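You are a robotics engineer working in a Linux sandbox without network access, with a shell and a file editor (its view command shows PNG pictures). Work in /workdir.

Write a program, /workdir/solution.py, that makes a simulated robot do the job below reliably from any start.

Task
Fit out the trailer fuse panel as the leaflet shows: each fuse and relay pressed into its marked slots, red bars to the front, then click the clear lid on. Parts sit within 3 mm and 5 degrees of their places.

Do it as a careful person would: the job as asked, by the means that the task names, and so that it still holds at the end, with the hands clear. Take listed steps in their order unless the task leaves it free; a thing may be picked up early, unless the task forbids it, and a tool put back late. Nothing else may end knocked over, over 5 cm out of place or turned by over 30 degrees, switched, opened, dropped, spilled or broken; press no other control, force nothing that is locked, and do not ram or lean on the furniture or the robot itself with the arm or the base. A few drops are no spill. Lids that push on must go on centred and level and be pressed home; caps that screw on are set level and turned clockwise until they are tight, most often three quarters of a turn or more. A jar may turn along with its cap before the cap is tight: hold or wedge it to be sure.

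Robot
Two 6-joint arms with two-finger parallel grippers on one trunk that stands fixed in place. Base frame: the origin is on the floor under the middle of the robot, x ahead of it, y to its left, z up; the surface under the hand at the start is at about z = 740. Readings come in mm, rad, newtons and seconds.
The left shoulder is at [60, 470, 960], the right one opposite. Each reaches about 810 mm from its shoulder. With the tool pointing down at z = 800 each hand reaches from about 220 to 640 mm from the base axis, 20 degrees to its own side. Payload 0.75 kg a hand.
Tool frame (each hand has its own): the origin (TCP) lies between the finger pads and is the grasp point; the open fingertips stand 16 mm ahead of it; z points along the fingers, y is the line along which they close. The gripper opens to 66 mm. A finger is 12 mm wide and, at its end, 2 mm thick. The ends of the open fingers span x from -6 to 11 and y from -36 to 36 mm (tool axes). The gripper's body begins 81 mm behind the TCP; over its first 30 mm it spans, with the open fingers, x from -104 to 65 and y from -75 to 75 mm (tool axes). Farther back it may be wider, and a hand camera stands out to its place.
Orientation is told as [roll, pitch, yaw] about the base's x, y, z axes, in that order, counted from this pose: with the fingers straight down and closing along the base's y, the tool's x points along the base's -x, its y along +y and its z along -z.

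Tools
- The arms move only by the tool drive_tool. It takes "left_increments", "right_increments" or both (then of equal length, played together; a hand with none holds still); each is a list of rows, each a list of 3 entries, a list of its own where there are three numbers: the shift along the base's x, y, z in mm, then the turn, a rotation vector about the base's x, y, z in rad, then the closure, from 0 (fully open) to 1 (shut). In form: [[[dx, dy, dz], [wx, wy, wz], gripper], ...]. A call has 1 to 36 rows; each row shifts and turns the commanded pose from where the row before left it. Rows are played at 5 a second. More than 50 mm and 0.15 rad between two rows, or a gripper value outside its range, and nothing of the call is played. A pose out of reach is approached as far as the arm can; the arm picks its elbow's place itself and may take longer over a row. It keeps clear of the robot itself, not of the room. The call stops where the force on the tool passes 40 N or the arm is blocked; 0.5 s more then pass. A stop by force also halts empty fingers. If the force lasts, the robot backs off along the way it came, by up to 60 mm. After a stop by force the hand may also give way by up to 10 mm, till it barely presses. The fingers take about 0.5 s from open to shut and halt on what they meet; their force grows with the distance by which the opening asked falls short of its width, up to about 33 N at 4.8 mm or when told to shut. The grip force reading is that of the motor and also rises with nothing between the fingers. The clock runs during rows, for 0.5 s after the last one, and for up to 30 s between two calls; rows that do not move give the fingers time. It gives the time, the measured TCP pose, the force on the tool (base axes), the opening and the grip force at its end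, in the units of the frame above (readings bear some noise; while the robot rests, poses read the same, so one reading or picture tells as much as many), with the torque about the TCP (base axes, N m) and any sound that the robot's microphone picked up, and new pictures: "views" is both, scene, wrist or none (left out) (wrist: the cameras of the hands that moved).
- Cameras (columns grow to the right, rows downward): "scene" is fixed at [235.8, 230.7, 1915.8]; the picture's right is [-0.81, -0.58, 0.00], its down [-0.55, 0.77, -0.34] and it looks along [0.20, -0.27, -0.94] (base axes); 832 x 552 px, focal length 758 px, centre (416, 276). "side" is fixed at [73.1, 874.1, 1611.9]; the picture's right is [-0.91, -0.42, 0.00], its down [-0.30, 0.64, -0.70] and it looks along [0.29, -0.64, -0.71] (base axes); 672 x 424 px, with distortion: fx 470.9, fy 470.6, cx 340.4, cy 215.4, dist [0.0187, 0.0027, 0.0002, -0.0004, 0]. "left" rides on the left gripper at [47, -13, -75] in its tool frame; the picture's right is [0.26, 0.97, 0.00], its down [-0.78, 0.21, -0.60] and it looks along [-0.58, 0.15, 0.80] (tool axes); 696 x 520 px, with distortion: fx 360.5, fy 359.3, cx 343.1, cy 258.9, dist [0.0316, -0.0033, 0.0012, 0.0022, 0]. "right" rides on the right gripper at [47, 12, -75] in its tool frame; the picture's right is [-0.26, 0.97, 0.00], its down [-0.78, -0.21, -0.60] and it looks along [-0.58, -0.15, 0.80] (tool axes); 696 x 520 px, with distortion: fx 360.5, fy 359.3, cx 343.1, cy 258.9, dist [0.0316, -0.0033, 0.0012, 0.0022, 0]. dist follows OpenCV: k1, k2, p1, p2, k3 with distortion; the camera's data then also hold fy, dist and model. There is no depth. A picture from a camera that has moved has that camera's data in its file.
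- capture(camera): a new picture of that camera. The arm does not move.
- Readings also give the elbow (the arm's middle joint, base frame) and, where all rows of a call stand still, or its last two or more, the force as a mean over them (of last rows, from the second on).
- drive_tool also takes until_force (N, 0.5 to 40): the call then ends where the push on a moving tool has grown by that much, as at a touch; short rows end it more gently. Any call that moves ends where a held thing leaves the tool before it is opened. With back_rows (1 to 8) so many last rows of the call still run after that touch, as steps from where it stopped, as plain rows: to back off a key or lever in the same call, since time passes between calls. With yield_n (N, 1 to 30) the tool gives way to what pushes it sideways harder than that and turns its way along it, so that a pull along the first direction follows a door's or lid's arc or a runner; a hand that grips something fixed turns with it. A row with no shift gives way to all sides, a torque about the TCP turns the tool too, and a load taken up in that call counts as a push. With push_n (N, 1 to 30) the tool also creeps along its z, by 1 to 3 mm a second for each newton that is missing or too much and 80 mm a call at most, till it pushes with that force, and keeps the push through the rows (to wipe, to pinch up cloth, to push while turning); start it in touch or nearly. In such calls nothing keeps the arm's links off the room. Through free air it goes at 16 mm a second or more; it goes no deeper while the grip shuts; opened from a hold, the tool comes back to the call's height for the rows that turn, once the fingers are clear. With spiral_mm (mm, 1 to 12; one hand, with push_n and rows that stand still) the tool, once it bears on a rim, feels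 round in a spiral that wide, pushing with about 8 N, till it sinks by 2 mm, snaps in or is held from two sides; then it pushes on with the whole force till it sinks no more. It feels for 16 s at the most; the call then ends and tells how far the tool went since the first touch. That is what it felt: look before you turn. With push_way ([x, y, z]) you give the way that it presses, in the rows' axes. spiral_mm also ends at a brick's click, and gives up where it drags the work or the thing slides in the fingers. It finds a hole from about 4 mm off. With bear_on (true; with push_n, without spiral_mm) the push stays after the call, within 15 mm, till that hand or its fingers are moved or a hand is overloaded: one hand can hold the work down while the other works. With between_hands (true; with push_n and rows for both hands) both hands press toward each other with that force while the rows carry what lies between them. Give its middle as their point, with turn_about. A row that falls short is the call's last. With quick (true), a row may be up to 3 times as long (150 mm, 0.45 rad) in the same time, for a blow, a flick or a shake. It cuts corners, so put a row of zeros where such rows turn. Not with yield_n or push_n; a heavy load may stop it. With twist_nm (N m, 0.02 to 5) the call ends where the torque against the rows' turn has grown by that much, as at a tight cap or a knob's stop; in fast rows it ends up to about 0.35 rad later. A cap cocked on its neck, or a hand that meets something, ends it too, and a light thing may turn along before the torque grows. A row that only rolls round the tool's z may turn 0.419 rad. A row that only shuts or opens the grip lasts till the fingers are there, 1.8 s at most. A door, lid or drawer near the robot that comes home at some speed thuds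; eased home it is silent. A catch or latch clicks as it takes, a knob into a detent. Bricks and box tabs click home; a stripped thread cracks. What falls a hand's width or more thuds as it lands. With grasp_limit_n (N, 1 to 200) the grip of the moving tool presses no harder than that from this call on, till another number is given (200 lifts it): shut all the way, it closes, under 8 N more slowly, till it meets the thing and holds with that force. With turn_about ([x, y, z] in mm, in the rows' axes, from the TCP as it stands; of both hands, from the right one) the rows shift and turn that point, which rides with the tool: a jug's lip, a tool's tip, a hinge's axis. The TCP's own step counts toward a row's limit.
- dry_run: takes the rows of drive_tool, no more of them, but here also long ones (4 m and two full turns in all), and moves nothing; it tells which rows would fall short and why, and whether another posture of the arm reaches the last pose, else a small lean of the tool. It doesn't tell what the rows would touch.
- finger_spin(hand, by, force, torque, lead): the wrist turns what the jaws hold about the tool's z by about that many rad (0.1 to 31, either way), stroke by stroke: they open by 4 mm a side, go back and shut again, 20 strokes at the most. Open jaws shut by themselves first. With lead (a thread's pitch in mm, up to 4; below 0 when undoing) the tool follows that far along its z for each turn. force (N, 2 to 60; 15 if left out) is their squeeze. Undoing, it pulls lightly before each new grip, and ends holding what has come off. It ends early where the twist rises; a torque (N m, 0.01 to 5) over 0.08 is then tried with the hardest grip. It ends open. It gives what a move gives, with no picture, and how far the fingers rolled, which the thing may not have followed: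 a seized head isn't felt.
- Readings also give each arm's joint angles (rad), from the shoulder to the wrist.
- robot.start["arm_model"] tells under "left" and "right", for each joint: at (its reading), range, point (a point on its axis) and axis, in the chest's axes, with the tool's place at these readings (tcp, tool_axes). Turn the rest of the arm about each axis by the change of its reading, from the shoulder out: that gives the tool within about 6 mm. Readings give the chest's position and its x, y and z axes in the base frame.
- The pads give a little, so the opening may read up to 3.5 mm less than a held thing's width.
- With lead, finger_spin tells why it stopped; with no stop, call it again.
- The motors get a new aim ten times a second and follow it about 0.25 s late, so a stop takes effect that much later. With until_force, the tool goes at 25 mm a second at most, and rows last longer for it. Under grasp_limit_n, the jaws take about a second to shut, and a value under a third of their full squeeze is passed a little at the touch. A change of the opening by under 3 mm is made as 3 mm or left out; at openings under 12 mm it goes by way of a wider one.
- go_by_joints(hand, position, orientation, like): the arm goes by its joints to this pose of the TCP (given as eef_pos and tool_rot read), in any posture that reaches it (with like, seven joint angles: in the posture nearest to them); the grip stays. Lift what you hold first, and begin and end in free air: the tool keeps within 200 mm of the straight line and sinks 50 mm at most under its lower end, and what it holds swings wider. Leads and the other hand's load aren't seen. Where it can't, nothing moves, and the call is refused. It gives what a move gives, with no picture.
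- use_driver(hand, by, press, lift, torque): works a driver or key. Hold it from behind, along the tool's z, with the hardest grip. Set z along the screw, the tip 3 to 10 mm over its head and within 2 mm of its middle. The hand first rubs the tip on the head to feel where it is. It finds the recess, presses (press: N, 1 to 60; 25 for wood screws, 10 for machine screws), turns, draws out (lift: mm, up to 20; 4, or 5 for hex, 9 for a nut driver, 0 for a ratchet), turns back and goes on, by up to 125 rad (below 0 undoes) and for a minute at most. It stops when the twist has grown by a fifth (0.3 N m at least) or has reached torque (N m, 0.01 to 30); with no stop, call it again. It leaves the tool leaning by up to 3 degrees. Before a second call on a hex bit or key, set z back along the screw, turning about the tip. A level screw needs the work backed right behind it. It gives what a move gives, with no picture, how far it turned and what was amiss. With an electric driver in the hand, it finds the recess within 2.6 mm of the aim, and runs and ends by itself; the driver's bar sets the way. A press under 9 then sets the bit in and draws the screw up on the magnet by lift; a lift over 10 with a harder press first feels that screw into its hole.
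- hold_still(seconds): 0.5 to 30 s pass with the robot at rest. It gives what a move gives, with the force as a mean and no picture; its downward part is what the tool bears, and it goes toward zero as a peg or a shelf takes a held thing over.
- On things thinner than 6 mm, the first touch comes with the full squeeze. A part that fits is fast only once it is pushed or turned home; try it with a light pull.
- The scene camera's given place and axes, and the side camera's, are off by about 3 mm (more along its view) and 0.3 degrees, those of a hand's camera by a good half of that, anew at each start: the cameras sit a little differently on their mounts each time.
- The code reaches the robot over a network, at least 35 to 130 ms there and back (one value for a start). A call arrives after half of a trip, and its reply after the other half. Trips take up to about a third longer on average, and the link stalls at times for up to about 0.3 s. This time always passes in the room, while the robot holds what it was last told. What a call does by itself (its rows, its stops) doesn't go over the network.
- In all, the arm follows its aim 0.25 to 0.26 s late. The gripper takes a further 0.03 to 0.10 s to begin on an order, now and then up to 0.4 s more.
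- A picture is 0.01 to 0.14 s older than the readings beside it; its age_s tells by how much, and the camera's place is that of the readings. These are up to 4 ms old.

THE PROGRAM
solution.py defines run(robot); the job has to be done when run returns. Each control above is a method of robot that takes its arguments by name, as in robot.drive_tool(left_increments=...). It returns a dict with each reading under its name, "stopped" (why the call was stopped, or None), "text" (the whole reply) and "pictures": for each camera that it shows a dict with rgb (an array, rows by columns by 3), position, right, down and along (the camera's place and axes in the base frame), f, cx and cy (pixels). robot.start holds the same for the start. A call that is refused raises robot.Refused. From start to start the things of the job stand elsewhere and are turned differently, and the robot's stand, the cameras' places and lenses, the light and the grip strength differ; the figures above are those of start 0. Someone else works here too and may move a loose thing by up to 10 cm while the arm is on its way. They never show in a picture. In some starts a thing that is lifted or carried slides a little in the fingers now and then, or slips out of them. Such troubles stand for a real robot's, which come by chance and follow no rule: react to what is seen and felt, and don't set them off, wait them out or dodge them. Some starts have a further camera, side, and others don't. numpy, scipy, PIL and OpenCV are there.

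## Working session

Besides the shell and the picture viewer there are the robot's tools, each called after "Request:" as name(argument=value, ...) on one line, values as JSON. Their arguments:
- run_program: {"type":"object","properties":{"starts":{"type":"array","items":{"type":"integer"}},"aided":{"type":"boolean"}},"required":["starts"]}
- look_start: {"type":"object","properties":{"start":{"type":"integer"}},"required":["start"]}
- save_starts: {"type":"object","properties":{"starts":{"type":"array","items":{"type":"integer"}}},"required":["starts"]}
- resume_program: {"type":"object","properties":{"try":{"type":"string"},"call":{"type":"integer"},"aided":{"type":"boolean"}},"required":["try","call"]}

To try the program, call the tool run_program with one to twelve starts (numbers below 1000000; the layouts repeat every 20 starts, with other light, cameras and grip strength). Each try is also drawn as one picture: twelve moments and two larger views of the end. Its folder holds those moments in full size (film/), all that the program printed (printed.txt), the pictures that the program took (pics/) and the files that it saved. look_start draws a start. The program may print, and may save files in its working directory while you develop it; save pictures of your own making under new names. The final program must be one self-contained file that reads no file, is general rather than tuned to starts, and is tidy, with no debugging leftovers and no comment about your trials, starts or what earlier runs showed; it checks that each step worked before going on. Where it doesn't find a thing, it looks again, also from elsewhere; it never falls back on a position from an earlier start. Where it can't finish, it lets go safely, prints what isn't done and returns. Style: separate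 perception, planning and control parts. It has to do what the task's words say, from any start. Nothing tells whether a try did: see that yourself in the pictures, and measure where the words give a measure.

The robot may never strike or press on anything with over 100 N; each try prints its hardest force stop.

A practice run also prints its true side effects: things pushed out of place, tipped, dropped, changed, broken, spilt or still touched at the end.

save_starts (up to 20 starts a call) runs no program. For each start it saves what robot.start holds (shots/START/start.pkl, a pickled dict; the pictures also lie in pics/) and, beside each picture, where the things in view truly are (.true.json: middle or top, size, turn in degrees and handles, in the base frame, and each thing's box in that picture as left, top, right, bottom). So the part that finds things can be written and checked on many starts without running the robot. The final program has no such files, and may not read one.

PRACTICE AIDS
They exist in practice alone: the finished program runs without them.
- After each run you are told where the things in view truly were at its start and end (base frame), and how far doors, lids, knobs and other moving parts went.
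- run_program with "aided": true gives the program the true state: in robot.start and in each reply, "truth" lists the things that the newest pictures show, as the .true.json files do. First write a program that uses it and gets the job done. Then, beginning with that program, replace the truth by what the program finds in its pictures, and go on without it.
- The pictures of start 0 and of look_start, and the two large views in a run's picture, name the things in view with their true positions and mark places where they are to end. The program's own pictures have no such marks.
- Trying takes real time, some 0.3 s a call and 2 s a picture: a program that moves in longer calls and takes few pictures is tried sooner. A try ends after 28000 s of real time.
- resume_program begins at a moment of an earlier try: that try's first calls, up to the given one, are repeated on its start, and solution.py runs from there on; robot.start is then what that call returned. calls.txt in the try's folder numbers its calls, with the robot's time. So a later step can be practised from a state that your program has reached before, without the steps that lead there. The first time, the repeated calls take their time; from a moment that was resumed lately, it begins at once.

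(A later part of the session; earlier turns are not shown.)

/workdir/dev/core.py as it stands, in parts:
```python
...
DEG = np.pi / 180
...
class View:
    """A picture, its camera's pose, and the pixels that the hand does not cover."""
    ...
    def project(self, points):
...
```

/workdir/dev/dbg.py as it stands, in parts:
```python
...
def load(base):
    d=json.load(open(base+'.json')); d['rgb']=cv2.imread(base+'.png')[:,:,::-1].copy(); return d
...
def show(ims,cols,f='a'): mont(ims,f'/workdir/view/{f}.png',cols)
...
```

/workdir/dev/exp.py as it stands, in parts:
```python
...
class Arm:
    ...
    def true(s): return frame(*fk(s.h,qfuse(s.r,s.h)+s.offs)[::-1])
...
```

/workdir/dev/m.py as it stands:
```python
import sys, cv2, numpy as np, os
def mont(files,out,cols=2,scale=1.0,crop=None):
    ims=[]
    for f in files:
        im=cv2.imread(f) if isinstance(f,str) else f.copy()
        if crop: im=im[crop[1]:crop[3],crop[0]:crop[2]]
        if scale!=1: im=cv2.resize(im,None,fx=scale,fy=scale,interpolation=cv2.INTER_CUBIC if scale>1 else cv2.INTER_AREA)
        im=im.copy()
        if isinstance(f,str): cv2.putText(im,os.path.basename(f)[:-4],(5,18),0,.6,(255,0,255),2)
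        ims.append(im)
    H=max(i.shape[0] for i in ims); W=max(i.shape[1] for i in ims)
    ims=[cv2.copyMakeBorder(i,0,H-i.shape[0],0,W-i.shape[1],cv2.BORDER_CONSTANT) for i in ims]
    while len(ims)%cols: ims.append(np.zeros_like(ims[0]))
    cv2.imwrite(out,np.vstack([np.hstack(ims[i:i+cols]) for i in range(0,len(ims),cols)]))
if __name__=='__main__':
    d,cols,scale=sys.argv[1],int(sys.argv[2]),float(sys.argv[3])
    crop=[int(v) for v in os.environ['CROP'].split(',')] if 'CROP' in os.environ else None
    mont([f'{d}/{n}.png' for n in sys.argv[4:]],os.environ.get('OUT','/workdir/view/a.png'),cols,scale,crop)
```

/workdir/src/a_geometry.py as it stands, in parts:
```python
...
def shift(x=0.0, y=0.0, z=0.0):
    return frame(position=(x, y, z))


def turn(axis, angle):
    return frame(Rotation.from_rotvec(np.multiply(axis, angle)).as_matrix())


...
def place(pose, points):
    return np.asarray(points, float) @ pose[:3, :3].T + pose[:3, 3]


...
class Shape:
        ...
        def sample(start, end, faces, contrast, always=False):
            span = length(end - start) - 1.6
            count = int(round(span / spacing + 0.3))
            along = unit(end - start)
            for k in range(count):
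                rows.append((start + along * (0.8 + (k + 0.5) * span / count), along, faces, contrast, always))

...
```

Request:
run_program(starts=[0,1,2,3,4,5,6,7,8,9], aided=true)

```text
start 0: the program ran to its end; ended at 6 s after 3 calls; force stops 0; side effects: none; picture: runs/023_start0/film.png
truly, at the start (base frame, mm): plug-in relay middle [510.0, -196.0, 767.0], turned -7.0 degrees; plug-in relay middle [574.0, -203.0, 767.0], turned -97.0 degrees; plug-in relay middle [447.0, -188.0, 767.0], turned 173.0 degrees; maxi fuse middle [610.0, 147.0, 765.0], turned -101.0 degrees; maxi fuse middle [519.0, 166.0, 765.0], turned -101.0 degrees; maxi fuse middle [655.0, 138.0, 765.0], turned -101.0 degrees; maxi fuse middle [565.0, 157.0, 765.0], turned -101.0 degrees; clear panel lid middle [407.0, -9.0, 770.0], turned -86.0 degrees; wooden relay block middle [510.0, -196.0, 750.0], turned -97.0 degrees; socket holder middle [560.0, 670.0, 753.0], turned -90.0 degrees; banded short socket middle [470.0, 450.0, 759.0], turned -135.0 degrees
truly, at the end (base frame, mm): plug-in relay middle [510.0, -196.0, 767.0], turned -7.0 degrees; plug-in relay middle [574.0, -203.0, 767.0], turned -97.0 degrees; plug-in relay middle [447.0, -188.0, 767.0], turned 173.0 degrees; maxi fuse middle [610.0, 147.0, 765.0], turned -101.0 degrees; maxi fuse middle [519.0, 166.0, 765.0], turned -101.0 degrees; maxi fuse middle [655.0, 138.0, 765.0], turned -101.0 degrees; maxi fuse middle [565.0, 157.0, 765.0], turned -101.0 degrees; clear panel lid middle [407.0, -9.0, 770.0], turned -86.0 degrees; banded short socket middle [470.0, 450.0, 759.0], turned -135.0 degrees; banded short socket middle [460.0, 385.0, 759.0], turned -61.0 degrees; banded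 short socket middle [545.0, 445.0, 759.0], turned -93.0 degrees; banded short socket middle [535.0, 380.0, 759.0], turned -77.0 degrees; socket holder middle [560.0, 670.0, 753.0], turned -90.0 degrees

start 1: the program ran to its end; ended at 8 s after 3 calls; force stops 0; side effects: none; picture: runs/023_start1/film.png
truly, at the start (base frame, mm): plug-in relay middle [423.0, -262.0, 767.0], turned -1.0 degrees; plug-in relay middle [487.0, -263.0, 767.0], turned -91.0 degrees; plug-in relay middle [359.0, -261.0, 767.0], turned 179.0 degrees; maxi fuse middle [373.0, 85.0, 765.0], turned -79.0 degrees; maxi fuse middle [283.0, 68.0, 765.0], turned -79.0 degrees; maxi fuse middle [418.0, 94.0, 765.0], turned -79.0 degrees; maxi fuse middle [328.0, 76.0, 765.0], turned -79.0 degrees; clear panel lid middle [321.0, -119.0, 770.0], turned -106.0 degrees; wooden fuse block middle [351.0, 81.0, 750.0], turned -79.0 degrees; wooden relay block middle [423.0, -262.0, 750.0], turned -91.0 degrees; banded short socket middle [360.0, 335.0, 759.0], turned -61.0 degrees; banded short socket middle [435.0, 330.0, 759.0], turned -77.0 degrees; banded deep socket middle [520.0, 330.0, 778.0], turned -109.0 degrees; banded short socket middle [370.0, 400.0, 759.0], turned -135.0 degrees; banded short socket middle [445.0, 395.0, 759.0], turned -93.0 degrees; banded deep socket middle [530.0, 400.0, 778.0], turned -125.0 degrees
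truly, at the end (base frame, mm): plug-in relay middle [423.0, -262.0, 767.0], turned -1.0 degrees; plug-in relay middle [487.0, -263.0, 767.0], turned -91.0 degrees; plug-in relay middle [359.0, -261.0, 767.0], turned 179.0 degrees; maxi fuse middle [373.0, 85.0, 765.0], turned -79.0 degrees; maxi fuse middle [283.0, 68.0, 765.0], turned -79.0 degrees; maxi fuse middle [418.0, 94.0, 765.0], turned -79.0 degrees; maxi fuse middle [328.0, 76.0, 765.0], turned -79.0 degrees; clear panel lid middle [321.0, -119.0, 770.0], turned -106.0 degrees; banded short socket middle [370.0, 400.0, 759.0], turned -135.0 degrees; banded short socket middle [360.0, 335.0, 759.0], turned -61.0 degrees; banded short socket middle [445.0, 395.0, 759.0], turned -93.0 degrees; socket holder middle [460.0, 620.0, 753.0], turned -90.0 degrees; banded short socket middle [435.0, 330.0, 759.0], turned -77.0 degrees; banded deep socket middle [530.0, 400.0, 778.0], turned -125.0 degrees; wooden relay block middle [423.0, -262.0, 750.0], turned -91.0 degrees; banded deep socket middle [520.0, 330.0, 778.0], turned -109.0 degrees

start 2: the program ran to its end; ended at 8 s after 3 calls; force stops 0; side effects: none; picture: runs/023_start2/film.png
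truly, at the start (base frame, mm): plug-in relay middle [326.0, -279.0, 767.0], turned -18.0 degrees; plug-in relay middle [387.0, -299.0, 767.0], turned -108.0 degrees; plug-in relay middle [265.0, -260.0, 767.0], turned 162.0 degrees; maxi fuse middle [409.0, 164.0, 765.0], turned -83.0 degrees; maxi fuse middle [318.0, 153.0, 765.0], turned -83.0 degrees; maxi fuse middle [455.0, 170.0, 765.0], turned -83.0 degrees; maxi fuse middle [363.0, 159.0, 765.0], turned -83.0 degrees; clear panel lid middle [271.0, -74.0, 770.0], turned -93.0 degrees; wooden relay block middle [326.0, -279.0, 750.0], turned -108.0 degrees; wooden fuse block middle [386.0, 162.0, 750.0], turned -83.0 degrees; fuse panel leaflet middle [606.0, 24.0, 873.0], turned -91.0 degrees; banded short socket middle [310.0, 335.0, 759.0], turned -61.0 degrees; banded short socket middle [385.0, 330.0, 759.0], turned -77.0 degrees; banded deep socket middle [470.0, 330.0, 778.0], turned -109.0 degrees
truly, at the end (base frame, mm): plug-in relay middle [326.0, -279.0, 767.0], turned -18.0 degrees; plug-in relay middle [387.0, -299.0, 767.0], turned -108.0 degrees; plug-in relay middle [265.0, -260.0, 767.0], turned 162.0 degrees; maxi fuse middle [409.0, 164.0, 765.0], turned -83.0 degrees; maxi fuse middle [318.0, 153.0, 765.0], turned -83.0 degrees; maxi fuse middle [455.0, 170.0, 765.0], turned -83.0 degrees; maxi fuse middle [363.0, 159.0, 765.0], turned -83.0 degrees; clear panel lid middle [271.0, -74.0, 770.0], turned -93.0 degrees; banded short socket middle [320.0, 400.0, 759.0], turned -135.0 degrees; banded short socket middle [395.0, 395.0, 759.0], turned -93.0 degrees; banded short socket middle [310.0, 335.0, 759.0], turned -61.0 degrees; socket holder middle [410.0, 620.0, 753.0], turned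 -90.0 degrees; banded short socket middle [385.0, 330.0, 759.0], turned -77.0 degrees; banded deep socket middle [480.0, 400.0, 778.0], turned -125.0 degrees; wooden relay block middle [326.0, -279.0, 750.0], turned -108.0 degrees; banded deep socket middle [470.0, 330.0, 778.0], turned -109.0 degrees

start 3: the program ran to its end; ended at 8 s after 3 calls; force stops 0; side effects: none; picture: runs/023_start3/film.png
truly, at the start (base frame, mm): plug-in relay middle [440.0, -211.0, 767.0], turned -13.0 degrees; plug-in relay middle [503.0, -225.0, 767.0], turned -103.0 degrees; plug-in relay middle [378.0, -197.0, 767.0], turned 167.0 degrees; maxi fuse middle [466.0, 222.0, 765.0], turned -61.0 degrees; maxi fuse middle [385.0, 178.0, 765.0], turned -61.0 degrees; maxi fuse middle [507.0, 244.0, 765.0], turned -61.0 degrees; maxi fuse middle [426.0, 200.0, 765.0], turned -61.0 degrees; clear panel lid middle [297.0, 2.0, 770.0], turned -99.0 degrees; wooden fuse block middle [446.0, 211.0, 750.0], turned -61.0 degrees; banded short socket middle [360.0, 385.0, 759.0], turned -61.0 degrees; wooden relay block middle [440.0, -211.0, 750.0], turned -103.0 degrees; banded short socket middle [435.0, 380.0, 759.0], turned -77.0 degrees; banded deep socket middle [520.0, 380.0, 778.0], turned -109.0 degrees; banded short socket middle [370.0, 450.0, 759.0], turned -135.0 degrees; banded short socket middle [445.0, 445.0, 759.0], turned -93.0 degrees; fuse panel leaflet middle [682.0, -89.0, 873.0], turned -83.0 degrees
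truly, at the end (base frame, mm): plug-in relay middle [440.0, -211.0, 767.0], turned -13.0 degrees; plug-in relay middle [503.0, -225.0, 767.0], turned -103.0 degrees; plug-in relay middle [378.0, -197.0, 767.0], turned 167.0 degrees; maxi fuse middle [466.0, 222.0, 765.0], turned -61.0 degrees; maxi fuse middle [385.0, 178.0, 765.0], turned -61.0 degrees; maxi fuse middle [507.0, 244.0, 765.0], turned -61.0 degrees; maxi fuse middle [426.0, 200.0, 765.0], turned -61.0 degrees; clear panel lid middle [297.0, 2.0, 770.0], turned -99.0 degrees; banded short socket middle [370.0, 450.0, 759.0], turned -135.0 degrees; banded short socket middle [360.0, 385.0, 759.0], turned -61.0 degrees; banded short socket middle [445.0, 445.0, 759.0], turned -93.0 degrees; banded short socket middle [435.0, 380.0, 759.0], turned -77.0 degrees; socket holder middle [460.0, 670.0, 753.0], turned -90.0 degrees; banded deep socket middle [530.0, 450.0, 778.0], turned -125.0 degrees; banded deep socket middle [520.0, 380.0, 778.0], turned -109.0 degrees

start 4: the program ran to its end; ended at 9 s after 3 calls; force stops 0; side effects: none; picture: runs/023_start4/film.png
truly, at the start (base frame, mm): plug-in relay middle [370.0, -179.0, 767.0], turned -19.0 degrees; plug-in relay middle [431.0, -199.0, 767.0], turned -109.0 degrees; plug-in relay middle [310.0, -158.0, 767.0], turned 161.0 degrees; maxi fuse middle [435.0, 228.0, 765.0], turned -51.0 degrees; maxi fuse middle [364.0, 171.0, 765.0], turned -51.0 degrees; maxi fuse middle [471.0, 257.0, 765.0], turned -51.0 degrees; maxi fuse middle [400.0, 199.0, 765.0], turned -51.0 degrees; clear panel lid middle [292.0, 3.0, 770.0], turned -90.0 degrees; wooden relay block middle [370.0, -179.0, 750.0], turned -109.0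 degrees; wooden fuse block middle [417.0, 214.0, 750.0], turned -51.0 degrees; fuse panel leaflet middle [673.0, -107.0, 873.0], turned -81.0 degrees
truly, at the end (base frame, mm): plug-in relay middle [370.0, -179.0, 767.0], turned -19.0 degrees; plug-in relay middle [431.0, -199.0, 767.0], turned -109.0 degrees; plug-in relay middle [310.0, -158.0, 767.0], turned 161.0 degrees; maxi fuse middle [435.0, 228.0, 765.0], turned -51.0 degrees; maxi fuse middle [364.0, 171.0, 765.0], turned -51.0 degrees; maxi fuse middle [471.0, 257.0, 765.0], turned -51.0 degrees; maxi fuse middle [400.0, 199.0, 765.0], turned -51.0 degrees; clear panel lid middle [292.0, 3.0, 770.0], turned -90.0 degrees; banded short socket middle [370.0, 500.0, 759.0], turned -135.0 degrees; banded short socket middle [360.0, 435.0, 759.0], turned -61.0 degrees; banded short socket middle [445.0, 495.0, 759.0], turned -93.0 degrees; banded short socket middle [435.0, 430.0, 759.0], turned -77.0 degrees; banded deep socket middle [530.0, 500.0, 778.0], turned -125.0 degrees; banded deep socket middle [520.0, 430.0, 778.0], turned -109.0 degrees; socket holder middle [460.0, 720.0, 753.0], turned -90.0 degrees; wooden fuse block middle [417.0, 214.0, 750.0], turned -51.0 degrees

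start 5: the program ran to its end; ended at 8 s after 3 calls; force stops 0; side effects: none; picture: runs/023_start5/film.png
truly, at the start (base frame, mm): plug-in relay middle [355.0, -372.0, 767.0], turned -16.0 degrees; plug-in relay middle [416.0, -390.0, 767.0], turned -106.0 degrees; plug-in relay middle [293.0, -355.0, 767.0], turned 164.0 degrees; maxi fuse middle [405.0, 14.0, 765.0], turned -102.0 degrees; maxi fuse middle [315.0, 33.0, 765.0], turned -102.0 degrees; maxi fuse middle [450.0, 5.0, 765.0], turned -102.0 degrees; maxi fuse middle [360.0, 24.0, 765.0], turned -102.0 degrees; clear panel lid middle [309.0, -186.0, 770.0], turned 99.0 degrees; wooden fuse block middle [383.0, 19.0, 750.0], turned -102.0 degrees; wooden relay block middle [355.0, -372.0, 750.0], turned -106.0 degrees; banded short socket middle [360.0, 235.0, 759.0], turned -61.0 degrees; banded short socket middle [435.0, 230.0, 759.0], turned -77.0 degrees; banded deep socket middle [520.0, 230.0, 778.0], turned -109.0 degrees; banded short socket middle [370.0, 300.0, 759.0], turned -135.0 degrees; banded short socket middle [445.0, 295.0, 759.0], turned -93.0 degrees; banded deep socket middle [530.0, 300.0, 778.0], turned -125.0 degrees
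truly, at the end (base frame, mm): plug-in relay middle [355.0, -372.0, 767.0], turned -16.0 degrees; plug-in relay middle [416.0, -390.0, 767.0], turned -106.0 degrees; plug-in relay middle [293.0, -355.0, 767.0], turned 164.0 degrees; maxi fuse middle [405.0, 14.0, 765.0], turned -102.0 degrees; maxi fuse middle [315.0, 33.0, 765.0], turned -102.0 degrees; maxi fuse middle [450.0, 5.0, 765.0], turned -102.0 degrees; maxi fuse middle [360.0, 24.0, 765.0], turned -102.0 degrees; clear panel lid middle [309.0, -186.0, 770.0], turned 99.0 degrees; wooden relay block middle [355.0, -372.0, 750.0], turned -106.0 degrees; socket holder middle [460.0, 520.0, 753.0], turned -90.0 degrees; banded short socket middle [370.0, 300.0, 759.0], turned -135.0 degrees; banded short socket middle [445.0, 295.0, 759.0], turned -93.0 degrees; banded short socket middle [360.0, 235.0, 759.0], turned -61.0 degrees; banded deep socket middle [530.0, 300.0, 778.0], turned -125.0 degrees; banded short socket middle [435.0, 230.0, 759.0], turned -77.0 degrees

start 6: the program ran to its end; ended at 7 s after 3 calls; force stops 0; side effects: none; picture: runs/023_start6/film.png
truly, at the start (base frame, mm): plug-in relay middle [450.0, -248.0, 767.0], turned 15.0 degrees; plug-in relay middle [512.0, -231.0, 767.0], turned -75.0 degrees; plug-in relay middle [388.0, -265.0, 767.0], turned -165.0 degrees; maxi fuse middle [478.0, 153.0, 765.0], turned -92.0 degrees; maxi fuse middle [386.0, 156.0, 765.0], turned -92.0 degrees; maxi fuse middle [524.0, 152.0, 765.0], turned -92.0 degrees; maxi fuse middle [432.0, 154.0, 765.0], turned -92.0 degrees; clear panel lid middle [354.0, 16.0, 770.0], turned -85.0 degrees; wooden fuse block middle [455.0, 154.0, 750.0], turned -92.0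 degrees; wooden relay block middle [450.0, -248.0, 750.0], turned -75.0 degrees; banded short socket middle [410.0, 385.0, 759.0], turned -61.0 degrees; banded short socket middle [485.0, 380.0, 759.0], turned -77.0 degrees; banded short socket middle [420.0, 450.0, 759.0], turned -135.0 degrees; banded deep socket middle [570.0, 380.0, 778.0], turned -109.0 degrees; banded short socket middle [495.0, 445.0, 759.0], turned -93.0 degrees
truly, at the end (base frame, mm): plug-in relay middle [450.0, -248.0, 767.0], turned 15.0 degrees; plug-in relay middle [512.0, -231.0, 767.0], turned -75.0 degrees; plug-in relay middle [388.0, -265.0, 767.0], turned -165.0 degrees; maxi fuse middle [478.0, 153.0, 765.0], turned -92.0 degrees; maxi fuse middle [386.0, 156.0, 765.0], turned -92.0 degrees; maxi fuse middle [524.0, 152.0, 765.0], turned -92.0 degrees; maxi fuse middle [432.0, 154.0, 765.0], turned -92.0 degrees; clear panel lid middle [354.0, 16.0, 770.0], turned -85.0 degrees; banded short socket middle [420.0, 450.0, 759.0], turned -135.0 degrees; banded short socket middle [410.0, 385.0, 759.0], turned -61.0 degrees; banded short socket middle [495.0, 445.0, 759.0], turned -93.0 degrees; banded short socket middle [485.0, 380.0, 759.0], turned -77.0 degrees; socket holder middle [510.0, 670.0, 753.0], turned -90.0 degrees; banded deep socket middle [580.0, 450.0, 778.0], turned -125.0 degrees; banded deep socket middle [570.0, 380.0, 778.0], turned -109.0 degrees; wooden relay block middle [450.0, -248.0, 750.0], turned -75.0 degrees

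start 7: the program ran to its end; ended at 8 s after 3 calls; force stops 0; side effects: none; picture: runs/023_start7/film.png
truly, at the start (base frame, mm): plug-in relay middle [313.0, -245.0, 767.0], turned 23.0 degrees; plug-in relay middle [372.0, -220.0, 767.0], turned -67.0 degrees; plug-in relay middle [254.0, -270.0, 767.0], turned -157.0 degrees; maxi fuse middle [442.0, 161.0, 765.0], turned -71.0 degrees; maxi fuse middle [355.0, 131.0, 765.0], turned -71.0 degrees; maxi fuse middle [486.0, 176.0, 765.0], turned -71.0 degrees; maxi fuse middle [399.0, 146.0, 765.0], turned -71.0 degrees; clear panel lid middle [266.0, -20.0, 770.0], turned -89.0 degrees; wooden relay block middle [313.0, -245.0, 750.0], turned -67.0 degrees; wooden fuse block middle [421.0, 154.0, 750.0], turned -71.0 degrees; banded short socket middle [310.0, 385.0, 759.0], turned -61.0 degrees; fuse panel leaflet middle [648.0, 81.0, 873.0], turned -91.0 degrees; banded short socket middle [385.0, 380.0, 759.0], turned -77.0 degrees
truly, at the end (base frame, mm): plug-in relay middle [313.0, -245.0, 767.0], turned 23.0 degrees; plug-in relay middle [372.0, -220.0, 767.0], turned -67.0 degrees; plug-in relay middle [254.0, -270.0, 767.0], turned -157.0 degrees; maxi fuse middle [442.0, 161.0, 765.0], turned -71.0 degrees; maxi fuse middle [355.0, 131.0, 765.0], turned -71.0 degrees; maxi fuse middle [486.0, 176.0, 765.0], turned -71.0 degrees; maxi fuse middle [399.0, 146.0, 765.0], turned -71.0 degrees; clear panel lid middle [266.0, -20.0, 770.0], turned -89.0 degrees; banded short socket middle [320.0, 450.0, 759.0], turned -135.0 degrees; banded short socket middle [310.0, 385.0, 759.0], turned -61.0 degrees; banded short socket middle [395.0, 445.0, 759.0], turned -93.0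 degrees; banded short socket middle [385.0, 380.0, 759.0], turned -77.0 degrees; banded deep socket middle [480.0, 450.0, 778.0], turned -125.0 degrees; socket holder middle [410.0, 670.0, 753.0], turned -90.0 degrees; banded deep socket middle [470.0, 380.0, 778.0], turned -109.0 degrees; wooden relay block middle [313.0, -245.0, 750.0], turned -67.0 degrees

start 8: the program ran to its end; ended at 8 s after 3 calls; force stops 0; side effects: none; picture: runs/023_start8/film.png
truly, at the start (base frame, mm): plug-in relay middle [371.0, -329.0, 767.0], turned -34.0 degrees; plug-in relay middle [424.0, -365.0, 767.0], turned -124.0 degrees; plug-in relay middle [319.0, -293.0, 767.0], turned 146.0 degrees; maxi fuse middle [393.0, 98.0, 765.0], turned -118.0 degrees; maxi fuse middle [312.0, 141.0, 765.0], turned -118.0 degrees; maxi fuse middle [433.0, 76.0, 765.0], turned -118.0 degrees; maxi fuse middle [352.0, 119.0, 765.0], turned -118.0 degrees; clear panel lid middle [249.0, -67.0, 770.0], turned -93.0 degrees; wooden fuse block middle [373.0, 109.0, 750.0], turned -118.0 degrees; banded short socket middle [385.0, 280.0, 759.0], turned -77.0 degrees; wooden relay block middle [371.0, -329.0, 750.0], turned -124.0 degrees; banded short socket middle [310.0, 285.0, 759.0], turned -61.0 degrees; banded deep socket middle [470.0, 280.0, 778.0], turned -109.0 degrees; fuse panel leaflet middle [657.0, -80.0, 873.0], turned -96.0 degrees; banded short socket middle [395.0, 345.0, 759.0], turned -93.0 degrees; banded short socket middle [320.0, 350.0, 759.0], turned -135.0 degrees
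truly, at the end (base frame, mm): plug-in relay middle [371.0, -329.0, 767.0], turned -34.0 degrees; plug-in relay middle [424.0, -365.0, 767.0], turned -124.0 degrees; plug-in relay middle [319.0, -293.0, 767.0], turned 146.0 degrees; maxi fuse middle [393.0, 98.0, 765.0], turned -118.0 degrees; maxi fuse middle [312.0, 141.0, 765.0], turned -118.0 degrees; maxi fuse middle [433.0, 76.0, 765.0], turned -118.0 degrees; maxi fuse middle [352.0, 119.0, 765.0], turned -118.0 degrees; clear panel lid middle [249.0, -67.0, 770.0], turned -93.0 degrees; socket holder middle [410.0, 570.0, 753.0], turned -90.0 degrees; banded short socket middle [320.0, 350.0, 759.0], turned -135.0 degrees; wooden relay block middle [371.0, -329.0, 750.0], turned -124.0 degrees; banded short socket middle [395.0, 345.0, 759.0], turned -93.0 degrees; banded short socket middle [310.0, 285.0, 759.0], turned -61.0 degrees; banded deep socket middle [480.0, 350.0, 778.0], turned -125.0 degrees; banded short socket middle [385.0, 280.0, 759.0], turned -77.0 degrees; banded deep socket middle [470.0, 280.0, 778.0], turned -109.0 degrees

start 9: the program ran to its end; ended at 8 s after 3 calls; force stops 0; side effects: none; picture: runs/023_start9/film.png
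truly, at the start (base frame, mm): plug-in relay middle [372.0, -160.0, 767.0], turned 8.0 degrees; plug-in relay middle [436.0, -151.0, 767.0], turned -82.0 degrees; plug-in relay middle [309.0, -169.0, 767.0], turned -172.0 degrees; maxi fuse middle [437.0, 242.0, 765.0], turned -78.0 degrees; maxi fuse middle [348.0, 223.0, 765.0], turned -78.0 degrees; maxi fuse middle [482.0, 252.0, 765.0], turned -78.0 degrees; maxi fuse middle [392.0, 232.0, 765.0], turned -78.0 degrees; clear panel lid middle [300.0, -6.0, 770.0], turned -90.0 degrees; wooden fuse block middle [415.0, 237.0, 750.0], turned -78.0 degrees; wooden relay block middle [372.0, -160.0, 750.0], turned -82.0 degrees; fuse panel leaflet middle [683.0, 128.0, 873.0], turned -84.0 degrees; banded short socket middle [360.0, 435.0, 759.0], turned -61.0 degrees; banded short socket middle [435.0, 430.0, 759.0], turned -77.0 degrees; banded deep socket middle [520.0, 430.0, 778.0], turned -109.0 degrees; banded short socket middle [370.0, 500.0, 759.0], turned -135.0 degrees; banded short socket middle [445.0, 495.0, 759.0], turned -93.0 degrees
truly, at the end (base frame, mm): plug-in relay middle [372.0, -160.0, 767.0], turned 8.0 degrees; plug-in relay middle [436.0, -151.0, 767.0], turned -82.0 degrees; plug-in relay middle [309.0, -169.0, 767.0], turned -172.0 degrees; maxi fuse middle [437.0, 242.0, 765.0], turned -78.0 degrees; maxi fuse middle [348.0, 223.0, 765.0], turned -78.0 degrees; maxi fuse middle [482.0, 252.0, 765.0], turned -78.0 degrees; maxi fuse middle [392.0, 232.0, 765.0], turned -78.0 degrees; clear panel lid middle [300.0, -6.0, 770.0], turned -90.0 degrees; banded short socket middle [370.0, 500.0, 759.0], turned -135.0 degrees; banded short socket middle [360.0, 435.0, 759.0], turned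 -61.0 degrees; banded short socket middle [445.0, 495.0, 759.0], turned -93.0 degrees; banded short socket middle [435.0, 430.0, 759.0], turned -77.0 degrees; banded deep socket middle [530.0, 500.0, 778.0], turned -125.0 degrees; banded deep socket middle [520.0, 430.0, 778.0], turned -109.0 degrees; socket holder middle [460.0, 720.0, 753.0], turned -90.0 degrees; wooden fuse block middle [415.0, 237.0, 750.0], turned -78.0 degrees
```

```bash
cd /workdir; cat > dev/t36.py <<'E'
from dbg import *
ims=[]
for s in (0,1,4,5,7,8):
    p=pickle.load(open(f'/workdir/runs/023_start{s}/scene.pkl','rb'))[0]; im=p['rgb'][:,:,::-1].copy(); cv2.putText(im,str(s),(5,25),0,1,(255,0,255),2); ims.append(cv2.resize(im,(600,400),interpolation=cv2.INTER_AREA))
show(ims,3)
E
cd dev; python3 t36.py; python3 -c "
import pickle; print(pickle.load(open('/workdir/dev/panels.pkl','rb')).__class__)"
```

```text
<class 'dict'>
```

View /workdir/view/a.png

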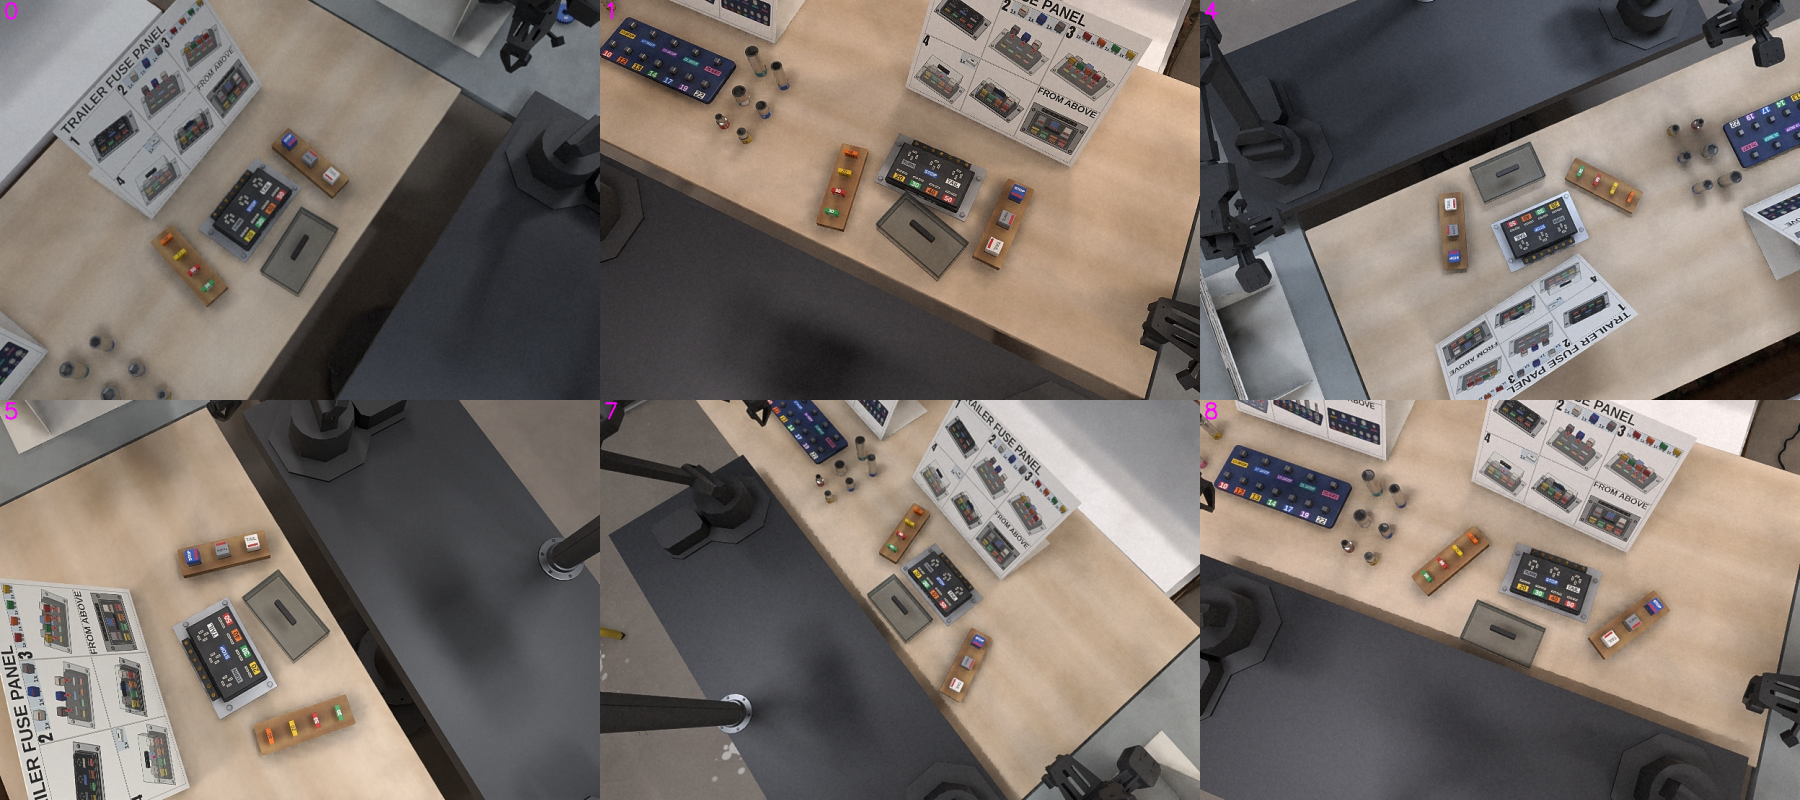

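```bash
cd /workdir; cat > dev/sc.py <<'E'
from dbg import *
def truths(s):
    T={}
    L=[json.load(open(f))['things'] for f in glob.glob(f'/workdir/shots/{s}/pics/*.true.json')]
    if s<10: L+=[x for x in pickle.load(open(f'/workdir/runs/023_start{s}/scene.pkl','rb'))[1:] if x]
    for l in L:
        for t in l: T[(t['name'],tuple(t['centre']))]=t
    return list(T.values())
def scene(s,parked=True):
    return View(pickle.load(open(f'/workdir/runs/023_start{s}/scene.pkl','rb'))[0] if parked and s<10 else pickle.load(open(f'/workdir/shots/{s}/start.pkl','rb'))['pictures']['scene'])
def tp(t,z=740): return shift(*t['centre'][:2],z)@turn(Z,t['yaw']*DEG)
E
cat > dev/t37.py <<'E'
from sc import *
ims=[]
for s in (4,3,8,9):
    v=scene(s); T=truths(s); t=[t for t in T if 'panel leaflet' in t['name']][0]
    P=tp(t)@shift(0,-96.5,0)@turn(X,63*DEG)
    u,w=np.meshgrid(np.arange(-250,250),np.arange(330,-30,-1)); px=v.project(place(P,np.stack([u,w,0*u],-1)))
    im=sample(v.rgb,px)[:,:,::-1].astype(np.uint8).copy(); cv2.rectangle(im,(40,33),(460,330),(0,0,255)); ims.append(im)
show(ims,2)
for s in range(10):
    v=scene(s); T=truths(s); out=[]
    def col(P,pts): return np.median(sample(v.rgb,v.project(place(P,pts))[None])[0],axis=0).round()
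    b=[t for t in T if 'relay block' in t['name']][0]; l=[t for t in T if 'lid' in t['name']][0]
    print(s,'wood',col(tp(b,760),[(x,y,0) for x in(-22,22) for y in range(-80,81,20)]),'table',col(tp(b),[(x,y,0) for x in(-55,55) for y in range(-80,81,20)]),'lid',col(tp(l),[(x,y,41) for x in range(-60,61,20) for y in(-22,22)]),'handle',col(tp(l),[(x,0,59) for x in range(-20,21,5)]),
      'relays',*[col(tp(b,786),[(x,y+dy,0) for x in range(-8,9,2) for y in range(-8,9,2)]) for dy in (-64,64,0)])
E
cd dev; python3 t37.py
```

```text
0 wood [104.  81.  64.] table [141. 129. 119.] lid [92. 90. 85.] handle [36. 38. 41.] relays [167. 156. 159.] [109.  73. 137.] [113. 112. 119.]
1 wood [129.  90.  61.] table [158. 131. 108.] lid [104.  93.  81.] handle [46. 43. 41.] relays [211. 198. 185.] [ 72.  71. 109.] [144. 120. 119.]
2 wood [138. 105.  77.] table [182. 159. 136.] lid [117. 109. 100.] handle [61. 59. 58.] relays [224. 194. 187.] [ 78.  81. 136.] [138. 135. 136.]
3 wood [145. 108.  83.] table [190. 168. 152.] lid [135. 127. 119.] handle [81. 81. 87.] relays [207. 199. 200.] [ 95.  93. 178.] [153. 152. 162.]
4 wood [125.  99.  74.] table [164. 152. 140.] lid [107. 106. 102.] handle [73. 77. 86.] relays [219. 224. 232.] [ 89.  89. 172.] [134. 119. 133.]
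5 wood [133. 102.  76.] table [175. 154. 133.] lid [124. 117. 105.] handle [64. 62. 63.] relays [230. 225. 219.] [141.  94. 169.] [148. 127. 130.]
6 wood [132. 103.  75.] table [180. 167. 152.] lid [117. 117. 111.] handle [83. 85. 91.] relays [212. 216. 218.] [103. 103. 183.] [149. 144. 154.]
7 wood [132.  97.  70.] table [183. 163. 141.] lid [118. 112. 103.] handle [53. 53. 54.] relays [228. 224. 220.] [ 88.  96. 161.] [151. 130. 135.]
8 wood [149. 112.  82.] table [181. 156. 136.] lid [124. 115. 105.] handle [59. 57. 59.] relays [229. 216. 209.] [100.  97. 167.] [154. 123. 127.]
9 wood [141. 101.  77.] table [179. 155. 134.] lid [124. 115. 104.] handle [52. 50. 51.] relays [220. 203. 199.] [111.  88. 160.] [141. 138. 143.]
```

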